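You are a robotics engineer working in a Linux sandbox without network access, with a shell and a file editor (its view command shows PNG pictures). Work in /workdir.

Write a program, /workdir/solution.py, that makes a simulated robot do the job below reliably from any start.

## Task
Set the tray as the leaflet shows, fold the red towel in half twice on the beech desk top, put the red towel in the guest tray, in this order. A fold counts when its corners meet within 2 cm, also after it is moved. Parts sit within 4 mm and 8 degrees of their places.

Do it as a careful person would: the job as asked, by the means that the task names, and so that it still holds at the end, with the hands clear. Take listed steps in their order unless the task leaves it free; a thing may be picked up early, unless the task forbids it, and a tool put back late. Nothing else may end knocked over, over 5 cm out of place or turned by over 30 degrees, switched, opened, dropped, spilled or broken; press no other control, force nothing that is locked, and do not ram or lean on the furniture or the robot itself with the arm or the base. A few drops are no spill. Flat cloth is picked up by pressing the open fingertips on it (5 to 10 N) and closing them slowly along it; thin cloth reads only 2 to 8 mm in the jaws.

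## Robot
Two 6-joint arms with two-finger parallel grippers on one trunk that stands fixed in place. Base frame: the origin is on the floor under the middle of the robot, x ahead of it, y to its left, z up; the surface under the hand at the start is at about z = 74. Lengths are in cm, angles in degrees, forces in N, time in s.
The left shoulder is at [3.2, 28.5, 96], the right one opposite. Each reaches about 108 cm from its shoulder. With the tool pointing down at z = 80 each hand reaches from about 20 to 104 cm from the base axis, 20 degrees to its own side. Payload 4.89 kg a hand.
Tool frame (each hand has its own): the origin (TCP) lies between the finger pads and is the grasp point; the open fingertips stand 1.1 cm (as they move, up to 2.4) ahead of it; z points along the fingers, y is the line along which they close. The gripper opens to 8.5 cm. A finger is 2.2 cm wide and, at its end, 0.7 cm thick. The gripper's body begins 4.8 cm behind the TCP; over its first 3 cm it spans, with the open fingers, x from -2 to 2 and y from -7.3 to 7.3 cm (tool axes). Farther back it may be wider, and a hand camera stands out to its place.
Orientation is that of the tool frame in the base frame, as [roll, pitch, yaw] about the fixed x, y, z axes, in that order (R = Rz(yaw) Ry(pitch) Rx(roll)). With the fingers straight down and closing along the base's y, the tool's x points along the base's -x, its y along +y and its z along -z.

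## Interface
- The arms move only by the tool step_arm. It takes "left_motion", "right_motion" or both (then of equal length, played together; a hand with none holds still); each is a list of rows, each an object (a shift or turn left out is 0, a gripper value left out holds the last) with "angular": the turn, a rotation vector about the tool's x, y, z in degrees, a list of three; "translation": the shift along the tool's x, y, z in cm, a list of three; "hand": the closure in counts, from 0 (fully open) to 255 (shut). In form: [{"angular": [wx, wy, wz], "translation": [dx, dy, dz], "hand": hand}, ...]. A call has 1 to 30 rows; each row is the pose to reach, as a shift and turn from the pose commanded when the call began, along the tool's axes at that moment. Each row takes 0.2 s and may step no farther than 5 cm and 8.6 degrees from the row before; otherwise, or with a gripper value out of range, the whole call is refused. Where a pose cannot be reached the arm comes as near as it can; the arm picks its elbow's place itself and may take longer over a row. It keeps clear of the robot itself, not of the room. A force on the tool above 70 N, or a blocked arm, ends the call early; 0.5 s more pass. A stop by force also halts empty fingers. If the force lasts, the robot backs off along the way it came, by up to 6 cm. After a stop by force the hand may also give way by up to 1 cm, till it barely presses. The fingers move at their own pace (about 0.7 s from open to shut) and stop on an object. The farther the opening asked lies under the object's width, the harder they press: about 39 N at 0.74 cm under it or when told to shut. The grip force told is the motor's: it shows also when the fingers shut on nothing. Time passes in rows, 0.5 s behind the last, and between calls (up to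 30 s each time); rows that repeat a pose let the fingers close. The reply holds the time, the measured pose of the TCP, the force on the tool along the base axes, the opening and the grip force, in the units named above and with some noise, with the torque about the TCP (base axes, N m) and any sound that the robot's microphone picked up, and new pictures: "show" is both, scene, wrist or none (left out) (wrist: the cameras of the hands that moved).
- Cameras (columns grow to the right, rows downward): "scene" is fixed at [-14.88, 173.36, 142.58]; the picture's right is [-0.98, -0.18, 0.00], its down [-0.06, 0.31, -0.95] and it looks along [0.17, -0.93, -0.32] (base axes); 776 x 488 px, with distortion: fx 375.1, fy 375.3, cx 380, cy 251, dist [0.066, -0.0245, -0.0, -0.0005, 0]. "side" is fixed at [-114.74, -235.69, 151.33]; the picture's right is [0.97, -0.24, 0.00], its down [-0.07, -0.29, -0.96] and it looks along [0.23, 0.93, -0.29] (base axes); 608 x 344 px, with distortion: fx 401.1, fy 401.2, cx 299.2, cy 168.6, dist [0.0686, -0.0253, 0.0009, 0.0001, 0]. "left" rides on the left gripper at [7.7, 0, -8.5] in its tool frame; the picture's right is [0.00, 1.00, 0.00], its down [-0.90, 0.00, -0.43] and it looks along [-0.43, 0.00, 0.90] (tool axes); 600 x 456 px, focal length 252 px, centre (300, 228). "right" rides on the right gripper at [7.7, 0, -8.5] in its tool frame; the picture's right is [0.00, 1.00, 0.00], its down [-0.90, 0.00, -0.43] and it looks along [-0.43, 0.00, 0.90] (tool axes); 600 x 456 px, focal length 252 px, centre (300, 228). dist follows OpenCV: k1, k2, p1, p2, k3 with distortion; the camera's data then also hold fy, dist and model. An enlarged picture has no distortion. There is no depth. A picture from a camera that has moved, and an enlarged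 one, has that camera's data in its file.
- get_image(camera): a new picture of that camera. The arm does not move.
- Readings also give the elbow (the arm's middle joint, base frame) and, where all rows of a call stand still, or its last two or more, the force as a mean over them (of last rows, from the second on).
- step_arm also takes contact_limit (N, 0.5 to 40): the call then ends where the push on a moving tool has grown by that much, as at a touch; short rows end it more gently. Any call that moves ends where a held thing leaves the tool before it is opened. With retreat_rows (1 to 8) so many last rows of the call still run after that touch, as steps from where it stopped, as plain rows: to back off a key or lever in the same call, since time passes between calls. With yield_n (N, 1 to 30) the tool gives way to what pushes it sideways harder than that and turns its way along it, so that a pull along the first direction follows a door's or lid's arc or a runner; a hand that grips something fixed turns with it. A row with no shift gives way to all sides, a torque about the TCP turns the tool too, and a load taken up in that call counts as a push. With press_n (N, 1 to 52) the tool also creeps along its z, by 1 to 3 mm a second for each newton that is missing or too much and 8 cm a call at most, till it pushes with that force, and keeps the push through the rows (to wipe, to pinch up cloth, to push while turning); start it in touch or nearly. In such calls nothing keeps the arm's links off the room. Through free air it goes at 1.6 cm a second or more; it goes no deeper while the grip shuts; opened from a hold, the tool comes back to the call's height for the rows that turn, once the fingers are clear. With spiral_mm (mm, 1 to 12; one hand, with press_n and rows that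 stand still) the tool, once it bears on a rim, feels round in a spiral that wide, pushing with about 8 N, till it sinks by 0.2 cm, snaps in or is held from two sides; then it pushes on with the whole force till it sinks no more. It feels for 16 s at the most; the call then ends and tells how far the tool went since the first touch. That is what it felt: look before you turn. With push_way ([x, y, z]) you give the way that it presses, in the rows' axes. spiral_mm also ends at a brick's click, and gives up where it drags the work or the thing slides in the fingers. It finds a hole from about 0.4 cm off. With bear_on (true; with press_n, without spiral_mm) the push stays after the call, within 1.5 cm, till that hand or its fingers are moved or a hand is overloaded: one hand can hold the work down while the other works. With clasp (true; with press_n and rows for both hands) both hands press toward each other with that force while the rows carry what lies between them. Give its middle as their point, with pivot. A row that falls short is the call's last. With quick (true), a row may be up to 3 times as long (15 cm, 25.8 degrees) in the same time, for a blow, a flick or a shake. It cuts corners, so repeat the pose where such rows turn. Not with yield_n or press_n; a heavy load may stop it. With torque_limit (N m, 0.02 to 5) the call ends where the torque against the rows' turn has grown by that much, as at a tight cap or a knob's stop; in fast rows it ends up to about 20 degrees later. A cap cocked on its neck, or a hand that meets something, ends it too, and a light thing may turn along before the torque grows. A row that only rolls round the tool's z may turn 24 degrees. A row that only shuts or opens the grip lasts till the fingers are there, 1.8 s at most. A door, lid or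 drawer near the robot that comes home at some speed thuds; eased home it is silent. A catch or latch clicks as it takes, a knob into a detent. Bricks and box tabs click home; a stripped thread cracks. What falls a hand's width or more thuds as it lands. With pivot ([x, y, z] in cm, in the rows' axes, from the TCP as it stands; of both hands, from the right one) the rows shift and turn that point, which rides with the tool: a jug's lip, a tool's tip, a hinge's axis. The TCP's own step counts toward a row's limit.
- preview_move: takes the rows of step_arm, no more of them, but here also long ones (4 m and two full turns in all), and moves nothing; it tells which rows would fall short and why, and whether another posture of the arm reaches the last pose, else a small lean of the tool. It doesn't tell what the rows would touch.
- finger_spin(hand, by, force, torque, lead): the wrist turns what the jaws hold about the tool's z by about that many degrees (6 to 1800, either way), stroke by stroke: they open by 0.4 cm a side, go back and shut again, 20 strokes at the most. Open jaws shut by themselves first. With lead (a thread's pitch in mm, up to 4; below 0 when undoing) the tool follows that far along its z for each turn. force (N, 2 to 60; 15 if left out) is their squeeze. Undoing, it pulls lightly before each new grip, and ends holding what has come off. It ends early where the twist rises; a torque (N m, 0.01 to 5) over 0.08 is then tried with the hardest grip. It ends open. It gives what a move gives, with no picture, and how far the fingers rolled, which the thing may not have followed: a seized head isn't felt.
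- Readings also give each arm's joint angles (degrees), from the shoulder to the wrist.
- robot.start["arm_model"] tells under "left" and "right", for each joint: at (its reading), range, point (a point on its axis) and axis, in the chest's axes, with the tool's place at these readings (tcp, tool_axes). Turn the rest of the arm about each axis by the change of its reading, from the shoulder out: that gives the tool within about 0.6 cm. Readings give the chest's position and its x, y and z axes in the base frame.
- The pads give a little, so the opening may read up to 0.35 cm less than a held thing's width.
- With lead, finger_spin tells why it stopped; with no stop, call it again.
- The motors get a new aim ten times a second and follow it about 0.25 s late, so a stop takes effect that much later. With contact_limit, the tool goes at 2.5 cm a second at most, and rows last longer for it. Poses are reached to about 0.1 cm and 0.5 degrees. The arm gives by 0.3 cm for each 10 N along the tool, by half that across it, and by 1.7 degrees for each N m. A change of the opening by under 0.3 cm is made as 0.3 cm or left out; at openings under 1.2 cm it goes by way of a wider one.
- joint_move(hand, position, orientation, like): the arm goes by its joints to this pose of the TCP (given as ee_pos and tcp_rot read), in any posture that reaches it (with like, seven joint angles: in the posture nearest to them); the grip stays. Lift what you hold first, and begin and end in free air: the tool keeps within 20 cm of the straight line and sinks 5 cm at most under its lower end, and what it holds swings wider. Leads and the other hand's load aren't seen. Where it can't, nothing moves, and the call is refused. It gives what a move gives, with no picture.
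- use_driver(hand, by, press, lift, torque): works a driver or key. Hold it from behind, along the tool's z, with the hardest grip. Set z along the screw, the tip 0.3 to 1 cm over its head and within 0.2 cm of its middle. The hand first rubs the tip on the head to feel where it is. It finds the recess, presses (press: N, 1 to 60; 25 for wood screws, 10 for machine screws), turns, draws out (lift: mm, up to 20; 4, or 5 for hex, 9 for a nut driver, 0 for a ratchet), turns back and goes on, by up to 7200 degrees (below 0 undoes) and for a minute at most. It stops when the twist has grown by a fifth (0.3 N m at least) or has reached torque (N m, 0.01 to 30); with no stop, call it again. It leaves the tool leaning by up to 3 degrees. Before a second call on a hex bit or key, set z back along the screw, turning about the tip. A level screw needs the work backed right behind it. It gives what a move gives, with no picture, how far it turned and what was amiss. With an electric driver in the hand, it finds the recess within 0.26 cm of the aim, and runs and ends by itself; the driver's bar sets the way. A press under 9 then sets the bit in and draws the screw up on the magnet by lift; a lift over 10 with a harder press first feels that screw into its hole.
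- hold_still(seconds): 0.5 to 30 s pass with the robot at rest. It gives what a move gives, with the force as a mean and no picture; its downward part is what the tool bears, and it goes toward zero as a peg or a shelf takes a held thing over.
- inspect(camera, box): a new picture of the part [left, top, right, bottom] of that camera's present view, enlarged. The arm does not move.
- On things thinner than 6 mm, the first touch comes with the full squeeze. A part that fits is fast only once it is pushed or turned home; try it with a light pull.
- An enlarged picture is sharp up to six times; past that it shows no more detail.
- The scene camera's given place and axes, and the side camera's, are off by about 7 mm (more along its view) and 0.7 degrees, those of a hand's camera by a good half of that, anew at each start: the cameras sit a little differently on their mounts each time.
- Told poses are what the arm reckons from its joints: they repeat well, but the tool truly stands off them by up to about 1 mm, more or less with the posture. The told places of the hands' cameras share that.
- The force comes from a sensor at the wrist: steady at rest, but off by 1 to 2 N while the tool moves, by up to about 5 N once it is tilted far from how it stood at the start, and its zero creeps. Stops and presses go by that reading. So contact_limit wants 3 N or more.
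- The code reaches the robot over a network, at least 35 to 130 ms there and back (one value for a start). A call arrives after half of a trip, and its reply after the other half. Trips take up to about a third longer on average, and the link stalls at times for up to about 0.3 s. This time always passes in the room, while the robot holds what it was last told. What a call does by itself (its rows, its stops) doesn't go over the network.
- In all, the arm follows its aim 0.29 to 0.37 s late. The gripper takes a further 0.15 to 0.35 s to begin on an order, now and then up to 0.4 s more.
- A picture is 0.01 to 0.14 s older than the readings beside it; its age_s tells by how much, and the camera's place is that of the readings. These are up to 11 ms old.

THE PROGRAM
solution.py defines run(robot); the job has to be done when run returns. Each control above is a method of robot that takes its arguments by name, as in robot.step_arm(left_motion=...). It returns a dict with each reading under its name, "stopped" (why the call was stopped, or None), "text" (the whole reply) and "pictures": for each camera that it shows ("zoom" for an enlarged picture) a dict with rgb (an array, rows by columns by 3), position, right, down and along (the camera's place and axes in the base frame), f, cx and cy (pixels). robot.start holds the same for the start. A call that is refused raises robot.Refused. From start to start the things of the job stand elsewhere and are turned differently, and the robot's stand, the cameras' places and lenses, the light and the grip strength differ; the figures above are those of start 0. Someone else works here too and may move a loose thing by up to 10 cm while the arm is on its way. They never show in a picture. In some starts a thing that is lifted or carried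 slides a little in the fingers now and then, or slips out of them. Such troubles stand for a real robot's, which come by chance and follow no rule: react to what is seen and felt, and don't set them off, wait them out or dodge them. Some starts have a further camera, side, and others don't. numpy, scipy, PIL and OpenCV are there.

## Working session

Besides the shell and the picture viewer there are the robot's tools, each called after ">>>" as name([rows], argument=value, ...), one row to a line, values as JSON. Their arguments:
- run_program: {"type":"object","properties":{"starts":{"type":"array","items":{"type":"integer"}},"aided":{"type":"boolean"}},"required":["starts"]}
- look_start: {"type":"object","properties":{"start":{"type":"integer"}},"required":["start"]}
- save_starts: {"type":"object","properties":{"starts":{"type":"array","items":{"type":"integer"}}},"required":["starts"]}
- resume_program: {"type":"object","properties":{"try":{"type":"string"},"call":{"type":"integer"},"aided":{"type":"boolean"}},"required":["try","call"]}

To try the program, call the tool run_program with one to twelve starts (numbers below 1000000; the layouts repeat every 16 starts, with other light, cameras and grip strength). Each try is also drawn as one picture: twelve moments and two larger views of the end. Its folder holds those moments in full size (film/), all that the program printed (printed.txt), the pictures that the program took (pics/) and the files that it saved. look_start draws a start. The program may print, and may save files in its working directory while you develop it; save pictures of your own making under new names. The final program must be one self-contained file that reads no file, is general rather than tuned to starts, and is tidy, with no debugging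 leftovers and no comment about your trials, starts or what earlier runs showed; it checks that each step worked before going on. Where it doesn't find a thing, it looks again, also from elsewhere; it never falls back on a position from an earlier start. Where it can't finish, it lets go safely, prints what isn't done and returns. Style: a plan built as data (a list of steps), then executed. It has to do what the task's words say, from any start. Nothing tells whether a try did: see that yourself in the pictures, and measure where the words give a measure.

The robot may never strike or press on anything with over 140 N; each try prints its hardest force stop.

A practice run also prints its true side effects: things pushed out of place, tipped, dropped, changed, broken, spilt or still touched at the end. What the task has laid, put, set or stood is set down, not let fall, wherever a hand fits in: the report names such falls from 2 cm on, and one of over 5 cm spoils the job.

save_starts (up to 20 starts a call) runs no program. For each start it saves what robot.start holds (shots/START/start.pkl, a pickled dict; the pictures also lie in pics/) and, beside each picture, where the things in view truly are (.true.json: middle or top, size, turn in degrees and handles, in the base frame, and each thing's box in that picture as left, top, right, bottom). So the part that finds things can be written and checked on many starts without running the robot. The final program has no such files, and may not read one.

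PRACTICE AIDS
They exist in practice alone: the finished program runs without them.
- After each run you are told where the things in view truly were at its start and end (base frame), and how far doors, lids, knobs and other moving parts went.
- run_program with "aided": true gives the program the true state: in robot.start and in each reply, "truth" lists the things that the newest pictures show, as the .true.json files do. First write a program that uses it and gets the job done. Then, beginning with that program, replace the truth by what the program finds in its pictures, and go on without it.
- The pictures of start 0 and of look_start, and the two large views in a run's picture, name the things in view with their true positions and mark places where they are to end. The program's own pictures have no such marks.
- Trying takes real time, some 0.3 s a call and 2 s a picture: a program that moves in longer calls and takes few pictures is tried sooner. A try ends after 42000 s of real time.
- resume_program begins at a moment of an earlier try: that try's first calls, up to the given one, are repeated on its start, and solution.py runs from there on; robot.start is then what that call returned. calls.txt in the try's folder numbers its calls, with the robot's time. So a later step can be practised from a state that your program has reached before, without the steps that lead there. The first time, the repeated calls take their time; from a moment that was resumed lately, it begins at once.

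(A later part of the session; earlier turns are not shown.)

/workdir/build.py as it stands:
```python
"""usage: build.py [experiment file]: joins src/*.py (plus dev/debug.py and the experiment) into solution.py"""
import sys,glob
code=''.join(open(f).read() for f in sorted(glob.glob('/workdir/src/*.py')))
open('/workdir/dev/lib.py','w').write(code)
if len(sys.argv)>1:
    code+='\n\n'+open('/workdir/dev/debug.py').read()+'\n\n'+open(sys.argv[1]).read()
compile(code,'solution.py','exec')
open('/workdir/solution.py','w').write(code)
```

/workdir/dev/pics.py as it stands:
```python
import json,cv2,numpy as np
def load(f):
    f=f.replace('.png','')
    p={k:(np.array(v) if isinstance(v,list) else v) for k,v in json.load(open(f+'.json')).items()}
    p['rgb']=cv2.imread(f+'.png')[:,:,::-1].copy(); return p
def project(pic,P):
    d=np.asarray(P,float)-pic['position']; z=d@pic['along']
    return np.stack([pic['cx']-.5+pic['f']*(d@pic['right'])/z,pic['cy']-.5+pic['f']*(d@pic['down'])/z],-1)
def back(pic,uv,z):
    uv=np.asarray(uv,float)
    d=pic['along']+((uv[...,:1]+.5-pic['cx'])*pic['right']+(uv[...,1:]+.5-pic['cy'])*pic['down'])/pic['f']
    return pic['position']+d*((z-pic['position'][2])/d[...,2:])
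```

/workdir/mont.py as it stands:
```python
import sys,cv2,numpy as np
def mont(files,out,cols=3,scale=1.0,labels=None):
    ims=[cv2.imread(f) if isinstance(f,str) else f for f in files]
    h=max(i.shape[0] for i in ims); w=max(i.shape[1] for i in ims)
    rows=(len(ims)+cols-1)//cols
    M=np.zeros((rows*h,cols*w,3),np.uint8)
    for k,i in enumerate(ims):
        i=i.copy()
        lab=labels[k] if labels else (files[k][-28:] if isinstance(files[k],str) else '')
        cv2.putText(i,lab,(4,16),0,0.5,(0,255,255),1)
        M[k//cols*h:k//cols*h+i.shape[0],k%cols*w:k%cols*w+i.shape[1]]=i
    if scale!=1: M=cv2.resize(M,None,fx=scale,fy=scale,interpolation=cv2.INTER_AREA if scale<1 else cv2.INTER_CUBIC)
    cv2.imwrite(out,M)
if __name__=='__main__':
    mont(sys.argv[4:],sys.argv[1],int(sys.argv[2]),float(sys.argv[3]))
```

>>> run_program(starts=[1,2,3,5,6,9,14,15], aided=true)

```text
start 1: the program ran to its end; ended at 20 s after 9 calls; force stops 0; side effects: none; picture: runs/005_start1/film.png
truly, at the start (base frame, cm): clay cup middle [71.5, -27.1, 77.6], turned 155.0 degrees; tea strainer middle [82.7, -26.6, 76.4], turned -173.0 degrees; clay lid middle [64.7, -17.9, 75.5], turned 22.0 degrees; sugar pot middle [87.7, -17.8, 76.8], turned -62.0 degrees; red towel middle [80.9, 11.9, 75.8], its own corners [[72.4, 11.2, 75.2], [78.4, 2.6, 74.1], [93.9, 21.8, 74.1], [77.5, 28.7, 74.1]], 42% lying open; beech desk top top [87.8, -11.0, 74.0], turned -90.0 degrees; guest tray top [74.0, -45.5, 74.5], turned -90.0 degrees; guest tray middle [79.6, -45.5, 75.0], turned -90.0 degrees
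truly, at the end (base frame, cm): clay cup middle [71.5, -27.1, 77.6], turned 155.0 degrees; tea strainer middle [82.7, -26.6, 76.4], turned -173.0 degrees; clay lid middle [64.7, -17.9, 75.5], turned 22.0 degrees; sugar pot middle [87.7, -17.8, 76.8], turned -62.0 degrees; red towel middle [80.9, 11.9, 75.8], its own corners [[72.4, 11.2, 75.2], [78.4, 2.6, 74.1], [93.9, 21.8, 74.1], [77.5, 28.7, 74.1]], 42% lying open; beech desk top top [87.8, -11.0, 74.0], turned -90.0 degrees; guest tray top [74.0, -45.5, 74.5], turned -90.0 degrees; guest tray middle [79.6, -45.5, 75.0], turned -90.0 degrees; guest tray leaflet middle [106.9, -3.0, 87.3], turned -95.0 degrees

start 2: the program ran to its end; ended at 22 s after 9 calls; force stops 0; side effects: none; picture: runs/005_start2/film.png
truly, at the start (base frame, cm): clay cup middle [92.0, -15.7, 77.6], turned 84.0 degrees; tea strainer middle [73.7, -0.6, 76.4], turned 70.0 degrees; clay lid middle [74.0, -18.0, 75.5], turned 50.0 degrees; sugar pot middle [88.1, -7.7, 76.8], turned 123.0 degrees; red towel middle [75.7, 28.5, 75.7], its own corners [[67.7, 24.5, 74.1], [75.7, 18.7, 74.1], [79.2, 41.4, 74.1], [66.3, 33.5, 74.1]], 32% lying open; beech desk top top [87.8, -1.0, 74.0], turned -90.0 degrees; guest tray top [74.0, -35.5, 74.5], turned -90.0 degrees; guest tray middle [79.6, -35.5, 75.0], turned -90.0 degrees
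truly, at the end (base frame, cm): clay cup middle [92.0, -15.7, 77.6], turned 84.0 degrees; tea strainer middle [73.7, -0.6, 76.4], turned 70.0 degrees; clay lid middle [74.0, -18.0, 75.5], turned 50.0 degrees; sugar pot middle [88.1, -7.7, 76.8], turned 123.0 degrees; red towel middle [75.7, 28.5, 75.7], its own corners [[67.7, 24.5, 74.1], [75.7, 18.7, 74.1], [79.2, 41.4, 74.1], [66.3, 33.5, 74.1]], 32% lying open; beech desk top top [87.8, -1.0, 74.0], turned -90.0 degrees; guest tray top [74.0, -35.5, 74.5], turned -90.0 degrees; guest tray middle [79.6, -35.5, 75.0], turned -90.0 degrees; guest tray leaflet middle [108.6, 0.1, 87.3], turned -88.0 degrees; spring roll middle [68.5, -83.5, 75.5], turned -87.0 degrees; brownie middle [77.7, -83.5, 75.4], turned -94.0 degrees; samosa middle [58.6, -83.5, 75.5], turned 0.0 degrees

start 3: the program ran to its end; ended at 21 s after 9 calls; force stops 0; side effects: none; picture: runs/005_start3/film.png
truly, at the start (base frame, cm): clay cup middle [82.2, -17.9, 77.6], turned -1.0 degrees; tea strainer middle [72.3, -5.4, 76.4], turned -6.0 degrees; clay lid middle [65.8, -24.4, 75.5], turned 88.0 degrees; sugar pot middle [87.5, -24.8, 76.8], turned 178.0 degrees; red towel middle [78.1, 27.8, 75.8], its own corners [[70.7, 29.1, 74.1], [73.6, 19.3, 74.1], [90.2, 36.5, 74.1], [80.0, 42.7, 74.2]], 33% lying open; beech desk top top [87.8, -6.0, 74.0], turned -90.0 degrees; guest tray top [74.0, -40.5, 74.5], turned -90.0 degrees; guest tray middle [79.6, -40.5, 75.0], turned -90.0 degrees
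truly, at the end (base frame, cm): clay cup middle [82.2, -17.9, 77.6], turned -1.0 degrees; tea strainer middle [72.3, -5.4, 76.4], turned -6.0 degrees; clay lid middle [65.8, -24.4, 75.5], turned 88.0 degrees; sugar pot middle [87.5, -24.8, 76.8], turned 178.0 degrees; red towel middle [78.1, 27.8, 75.8], its own corners [[70.7, 29.1, 74.1], [73.6, 19.3, 74.1], [90.2, 36.5, 74.1], [80.0, 42.7, 74.2]], 33% lying open; beech desk top top [87.8, -6.0, 74.0], turned -90.0 degrees; guest tray top [74.0, -40.5, 74.5], turned -90.0 degrees; guest tray middle [79.6, -40.5, 75.0], turned -90.0 degrees; guest tray leaflet middle [104.3, 5.0, 87.3], turned -82.0 degrees

start 5: the program ran to its end; ended at 21 s after 9 calls; force stops 0; side effects: none; picture: runs/005_start5/film.png
truly, at the start (base frame, cm): clay cup middle [84.5, -23.9, 77.6], turned -34.0 degrees; tea strainer middle [74.6, -9.5, 76.4], turned -85.0 degrees; clay lid middle [71.9, -18.8, 75.5], turned 94.0 degrees; sugar pot middle [83.0, -13.6, 76.8], turned 22.0 degrees; red towel middle [81.9, 25.1, 75.9], its own corners [[73.5, 22.8, 74.1], [80.5, 15.5, 74.1], [90.8, 37.2, 74.1], [75.0, 34.7, 75.5]], 31% lying open; beech desk top top [87.8, -6.0, 74.0], turned -90.0 degrees; guest tray top [74.0, -40.5, 74.5], turned -90.0 degrees; guest tray middle [79.6, -40.5, 75.0], turned -90.0 degrees
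truly, at the end (base frame, cm): clay cup middle [84.5, -23.9, 77.6], turned -34.0 degrees; tea strainer middle [74.6, -9.5, 76.4], turned -85.0 degrees; clay lid middle [71.9, -18.8, 75.5], turned 94.0 degrees; sugar pot middle [83.0, -13.6, 76.8], turned 22.0 degrees; red towel middle [81.9, 25.1, 75.9], its own corners [[73.5, 22.8, 74.1], [80.5, 15.5, 74.1], [90.8, 37.2, 74.1], [75.0, 34.7, 75.5]], 31% lying open; beech desk top top [87.8, -6.0, 74.0], turned -90.0 degrees; guest tray top [74.0, -40.5, 74.5], turned -90.0 degrees; guest tray middle [79.6, -40.5, 75.0], turned -90.0 degrees; guest tray leaflet middle [104.7, 1.5, 87.3], turned -79.0 degrees

start 6: the program ran to its end; ended at 22 s after 9 calls; force stops 0; side effects: none; picture: runs/005_start6/film.png
truly, at the start (base frame, cm): clay cup middle [89.5, -15.3, 77.6], turned 175.0 degrees; tea strainer middle [89.2, -4.9, 76.4], turned 32.0 degrees; clay lid middle [69.2, -18.0, 75.5], turned -125.0 degrees; sugar pot middle [79.1, -23.5, 76.8], turned -153.0 degrees; red towel middle [81.5, 23.8, 75.7], its own corners [[74.1, 16.4, 74.1], [84.9, 15.6, 74.1], [86.3, 40.3, 74.1], [69.9, 29.3, 74.1]], 37% lying open; beech desk top top [92.8, -6.0, 74.0], turned -90.0 degrees; guest tray top [79.0, -40.5, 74.5], turned -90.0 degrees; guest tray middle [84.6, -40.5, 75.0], turned -90.0 degrees
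truly, at the end (base frame, cm): clay cup middle [89.5, -15.3, 77.6], turned 175.0 degrees; tea strainer middle [89.2, -4.9, 76.4], turned 32.0 degrees; clay lid middle [69.2, -18.0, 75.5], turned -125.0 degrees; sugar pot middle [79.1, -23.5, 76.8], turned -153.0 degrees; red towel middle [81.5, 23.8, 75.7], its own corners [[74.1, 16.4, 74.1], [84.9, 15.6, 74.1], [86.3, 40.3, 74.1], [69.9, 29.3, 74.1]], 37% lying open; beech desk top top [92.8, -6.0, 74.0], turned -90.0 degrees; guest tray top [79.0, -40.5, 74.5], turned -90.0 degrees; guest tray middle [84.6, -40.5, 75.0], turned -90.0 degrees; guest tray leaflet middle [109.4, 1.2, 87.3], turned -83.0 degrees

start 9: the program ran to its end; ended at 21 s after 9 calls; force stops 0; side effects: none; picture: runs/005_start9/film.png
truly, at the start (base frame, cm): clay cup middle [91.6, -14.2, 77.6], turned 56.0 degrees; tea strainer middle [82.6, -15.1, 76.4], turned -84.0 degrees; clay lid middle [78.0, -4.6, 75.5], turned -129.0 degrees; sugar pot middle [77.2, -24.0, 76.8], turned -35.0 degrees; red towel middle [81.0, 28.8, 75.7], its own corners [[74.4, 28.1, 74.1], [77.7, 18.9, 74.1], [90.4, 40.5, 74.1], [75.4, 32.6, 74.9]], 30% lying open; beech desk top top [87.8, -6.0, 74.0], turned -90.0 degrees; guest tray top [74.0, -40.5, 74.5], turned -90.0 degrees
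truly, at the end (base frame, cm): clay cup middle [91.6, -14.2, 77.6], turned 56.0 degrees; tea strainer middle [82.6, -15.1, 76.4], turned -84.0 degrees; clay lid middle [78.0, -4.6, 75.5], turned -129.0 degrees; sugar pot middle [77.2, -24.0, 76.8], turned -35.0 degrees; red towel middle [81.0, 28.8, 75.7], its own corners [[74.4, 28.1, 74.1], [77.7, 18.9, 74.1], [90.4, 40.5, 74.1], [75.4, 32.6, 74.9]], 30% lying open; beech desk top top [87.8, -6.0, 74.0], turned -90.0 degrees; guest tray top [74.0, -40.5, 74.5], turned -90.0 degrees; guest tray middle [79.6, -40.5, 75.0], turned -90.0 degrees; guest tray leaflet middle [109.2, -2.6, 87.3], turned -90.0 degrees

start 14: the program ran to its end; ended at 21 s after 9 calls; force stops 0; side effects: none; picture: runs/005_start14/film.png
truly, at the start (base frame, cm): clay cup middle [64.3, -3.0, 77.6], turned -98.0 degrees; tea strainer middle [69.6, -14.8, 76.4], turned -72.0 degrees; clay lid middle [80.1, -14.7, 75.5], turned 71.0 degrees; sugar pot middle [91.7, -22.9, 76.8], turned 68.0 degrees; red towel middle [79.4, 18.7, 76.2], its own corners [[73.5, 21.7, 74.1], [75.7, 12.5, 74.1], [92.3, 24.3, 74.1], [73.7, 23.8, 74.1]], 26% lying open; beech desk top top [87.8, -6.0, 74.0], turned -90.0 degrees; guest tray top [74.0, -40.5, 74.5], turned -90.0 degrees; guest tray middle [79.6, -40.5, 75.0], turned -90.0 degrees
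truly, at the end (base frame, cm): clay cup middle [64.3, -3.0, 77.6], turned -98.0 degrees; tea strainer middle [69.6, -14.8, 76.4], turned -72.0 degrees; clay lid middle [80.1, -14.7, 75.5], turned 71.0 degrees; sugar pot middle [91.7, -22.9, 76.8], turned 68.0 degrees; red towel middle [79.4, 18.7, 76.2], its own corners [[73.5, 21.7, 74.1], [75.7, 12.5, 74.1], [92.3, 24.3, 74.1], [73.7, 23.8, 74.1]], 26% lying open; beech desk top top [87.8, -6.0, 74.0], turned -90.0 degrees; guest tray top [74.0, -40.5, 74.5], turned -90.0 degrees; guest tray middle [79.6, -40.5, 75.0], turned -90.0 degrees; guest tray leaflet middle [107.4, -0.4, 87.3], turned -90.0 degrees

start 15: the program ran to its end; ended at 21 s after 9 calls; force stops 0; side effects: none; picture: runs/005_start15/film.png
truly, at the start (base frame, cm): clay cup middle [91.0, -3.0, 77.6], turned -171.0 degrees; tea strainer middle [77.9, -11.0, 76.4], turned -62.0 degrees; clay lid middle [81.6, 0.2, 75.5], turned 166.0 degrees; sugar pot middle [86.2, -14.9, 76.8], turned 110.0 degrees; red towel middle [87.2, 31.9, 75.6], its own corners [[81.0, 31.4, 74.8], [84.6, 22.3, 74.1], [100.3, 44.0, 74.1], [87.1, 48.8, 74.1]], 37% lying open; beech desk top top [92.8, 4.0, 74.0], turned -90.0 degrees; guest tray top [79.0, -30.5, 74.5], turned -90.0 degrees; guest tray middle [84.6, -30.5, 75.0], turned -90.0 degrees
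truly, at the end (base frame, cm): clay cup middle [91.0, -3.0, 77.6], turned -171.0 degrees; tea strainer middle [77.9, -11.0, 76.4], turned -62.0 degrees; clay lid middle [81.6, 0.2, 75.5], turned 166.0 degrees; sugar pot middle [86.2, -14.9, 76.8], turned 110.0 degrees; red towel middle [87.2, 31.9, 75.6], its own corners [[81.0, 31.4, 74.8], [84.6, 22.3, 74.1], [100.3, 44.0, 74.1], [87.1, 48.8, 74.1]], 37% lying open; beech desk top top [92.8, 4.0, 74.0], turned -90.0 degrees; guest tray top [79.0, -30.5, 74.5], turned -90.0 degrees; guest tray middle [84.6, -30.5, 75.0], turned -90.0 degrees; guest tray leaflet middle [111.8, 13.5, 87.3], turned -88.0 degrees; spring roll middle [73.5, -78.5, 75.5], turned -87.0 degrees; samosa middle [63.6, -78.5, 75.5], turned 0.0 degrees; brownie middle [82.7, -78.5, 75.4], turned -94.0 degrees; steel snack tray middle [73.8, -82.5, 74.4], turned -90.0 degrees; doughnut middle [73.5, -86.5, 75.5], turned -90.0 degrees; falafel middle [64.2, -86.5, 75.5], turned -90.0 degrees
```

```bash
cd /workdir; ls runs; cat runs/*_start15/log.txt; ls -la --time-style=full-iso runs/*/log.txt
```

```text
002_start0
003_start0
004_start0
005_start1
005_start14
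005_start15
005_start2
005_start3
005_start5
005_start6
005_start9
#1 10s step_arm t=1.9 | l6 [79.97, 24.01, 111.96] [179.9, 0.0, 179.8] F[-0.2, 0.2, -0.1] o8.51 | r6 [78.02, -22.0, 111.97] [180.0, -0.1, 179.9] F[-0.6, -0.5, 0.2] o8.51 show=wrist
      towel [[81.0, 31.4, 74.8], [84.6, 22.3, 74.1], [100.3, 44.0, 74.1], [87.1, 48.8, 74.1]] 0.37 80.8
#2 12s inspect camera=left box=[150, 40, 450, 268]
#3 20s step_arm t=5.1 | l12 [70.01, 34.99, 105.03] [-179.9, 0.0, -179.6] F[0.3, -0.6, 0.1] o8.51 | r12 [84.2, -7.1, 95.05] [-179.8, 0.0, 100.2] F[-0.7, -0.7, 1.2] o8.51 show=none
#4 22s get_image camera=right TEXT taken
#5 38s step_arm t=10.4 | r23 [84.2, -7.17, 95.01] [-179.9, 0.3, -100.3] F[-0.5, -0.6, -0.4] o8.51 show=wrist
#6 51s step_arm t=14.1 | l15 [78.09, 14.95, 104.0] [179.8, 0.2, 79.9] F[0.0, 0.6, -0.1] o8.51 | r15 [91.02, -30.56, 90.05] [-179.7, 10.3, -179.7] F[-0.2, 0.2, 0.4] o8.51 show=wrist
#7 57s step_arm t=16.4 | l8 [78.05, 2.94, 94.93] [-179.9, -0.2, 120.0] F[-0.3, 0.5, 0.4] o8.51 | r8 [69.99, -49.94, 100.13] [180.0, 0.2, -180.0] F[-0.6, -0.6, 0.3] o8.51 
#8 59s get_image camera=left TEXT taken
#9 72s step_arm t=20.8 | l18 [78.09, 2.87, 95.03] [179.9, -0.1, -120.1] F[0.0, 0.2, -0.1] o8.51 show=wrist
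{'left': {'shoulder': array([ 6.  , 41.98, 96.01]), 'wrist': np.float64(24.20553), 'aside': np.float64(-13.399064322437022), 'offset': np.float64(9.99726054727766), 'length': np.float64(81.69954678423363)}, 'right': {'shoulder': array([  6.  , -42.02,  96.01]), 'wrist': np.float64(24.206008), 'aside': np.float64(13.40245877012285), 'offset': np.float64(9.996965217544941), 'length': np.float64(81.69760097877695)}}
-rw-r--r-- 1 agent agent 1585 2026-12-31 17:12:26.171275081 +0000 runs/005_start1/log.txt
-rw-r--r-- 1 agent agent 1581 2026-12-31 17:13:19.704639427 +0000 runs/005_start14/log.txt
-rw-r--r-- 1 agent agent 1580 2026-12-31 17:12:24.328208012 +0000 runs/005_start15/log.txt
-rw-r--r-- 1 agent agent 1584 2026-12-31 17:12:29.748641671 +0000 runs/005_start2/log.txt
-rw-r--r-- 1 agent agent 1579 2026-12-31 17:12:28.478833765 +0000 runs/005_start3/log.txt
-rw-r--r-- 1 agent agent 1594 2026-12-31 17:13:19.288639446 +0000 runs/005_start5/log.txt
-rw-r--r-- 1 agent agent 1600 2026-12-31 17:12:29.680641674 +0000 runs/005_start6/log.txt
-rw-r--r-- 1 agent agent 1582 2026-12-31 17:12:28.499712599 +0000 runs/005_start9/log.txt
```

```bash
cd /workdir; python3 mont.py view/a.png 4 0.8 $(for s in 1 2 3 5 6 9 14 15; do ls runs/005_start$s/pics/*zoom.png; done); python3 mont.py view/b.png 4 0.7 $(ls runs/005_start3/pics/*.png | grep -v -E '000_|zoom')
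```

```text
(no output)
```

View /workdir/view/a.png

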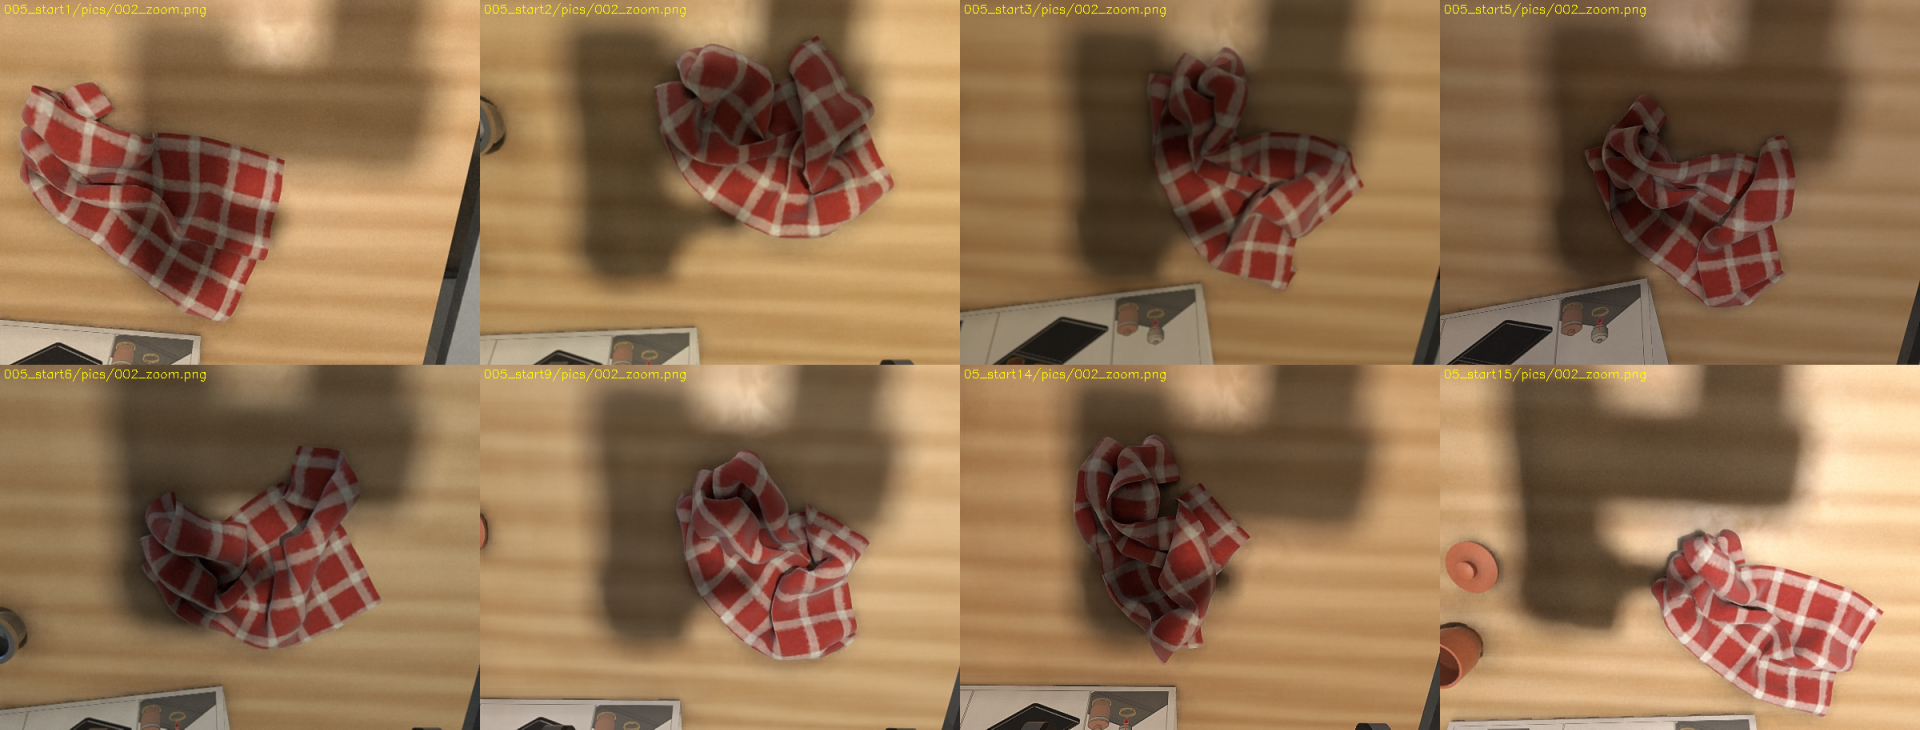

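View /workdir/view/b.png

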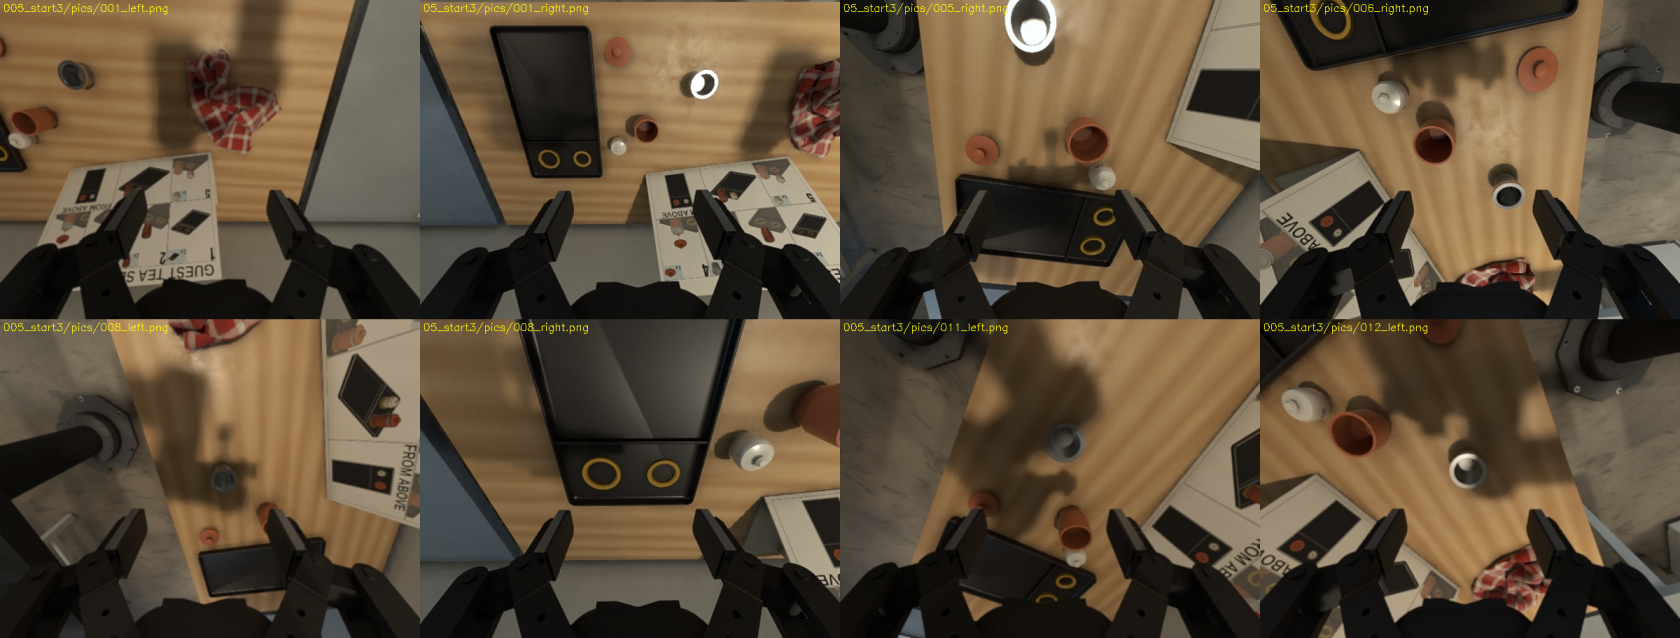

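```bash
cd /workdir && cat > dev/t1.py <<'E'
import sys; sys.path[:0]=['/workdir/dev','/workdir']
from pics import *
from mont import mont
import glob
ims=[]
for s in [1,3,5,14,15]:
    for f in sorted(glob.glob(f'runs/005_start{s}/pics/0[0-9][1-9]_*.png')):
        p=load(f)
        I=np.log(cv2.GaussianBlur(p['rgb'].astype(np.float32),(0,0),.8)+6)
        a=I[...,0]-I[...,1]; b=I[...,2]-I[...,1]
        g=np.stack(np.meshgrid(np.arange(64,90,1.),np.arange(-20,45,1.),[74.]),-1).reshape(-1,3)
        uv=project(p,g).round().astype(int); ok=(uv[:,0]>=0)&(uv[:,0]<600)&(uv[:,1]>=0)&(uv[:,1]<260)
        a0=np.median(a[uv[ok,1],uv[ok,0]]); b0=np.median(b[uv[ok,1],uv[ok,0]])
        print(s,f[-13:-4],'%.2f %.2f'%(a0,b0),end=' | ')
        if s in(3,5,15) and f[-13:-4] in('001_right','002_zoom','/002_zoom'):
            ims+= [p['rgb'][:,:,::-1],cv2.applyColorMap(np.clip(128+(a-a0)*250,0,255).astype(np.uint8),cv2.COLORMAP_JET),cv2.applyColorMap(np.clip(128+(b-b0)*250,0,255).astype(np.uint8),cv2.COLORMAP_JET)]
    print()
mont([i[:330] for i in ims],'view/a.png',3,.85,['']*len(ims))
E
python3 dev/t1.py
```

```text
1 /001_left 0.24 -0.35 | 1 001_right 0.21 -0.29 | 1 /002_zoom 0.25 -0.34 | 1 005_right 0.20 -0.33 | 1 006_right 0.20 -0.31 | 1 /008_left 0.24 -0.35 | 1 008_right 0.13 -0.18 | 1 /011_left 0.24 -0.36 | 1 /012_left 0.23 -0.36 | 
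3 /001_left 0.26 -0.41 | 3 001_right 0.21 -0.34 | 3 /002_zoom 0.26 -0.40 | 3 005_right 0.21 -0.37 | 3 006_right 0.20 -0.34 | 3 /008_left 0.25 -0.40 | 3 008_right 0.24 -0.40 | 3 /011_left 0.25 -0.41 | 3 /012_left 0.25 -0.40 | 
5 /001_left 0.27 -0.33 | 5 001_right 0.20 -0.26 | 5 /002_zoom 0.28 -0.33 | 5 005_right 0.19 -0.29 | 5 006_right 0.18 -0.26 | 5 /008_left 0.26 -0.33 | 5 008_right 0.42 -0.31 | 5 /011_left 0.26 -0.34 | 5 /012_left 0.27 -0.35 | 
14 /001_left 0.27 -0.37 | 14 001_right 0.24 -0.32 | 14 /002_zoom 0.26 -0.34 | 14 005_right 0.25 -0.35 | 14 006_right 0.24 -0.33 | 14 /008_left 0.27 -0.35 | 14 008_right 0.26 -0.36 | 14 /011_left 0.26 -0.36 | 14 /012_left 0.26 -0.36 | 
15 /001_left 0.22 -0.29 | 15 001_right 0.21 -0.24 | 15 /002_zoom 0.22 -0.29 | 15 005_right 0.20 -0.28 | 15 006_right 0.19 -0.24 | 15 /008_left 0.22 -0.28 | 15 008_right 0.16 -0.19 | 15 /011_left 0.22 -0.30 | 15 /012_left 0.22 -0.29 | 
```

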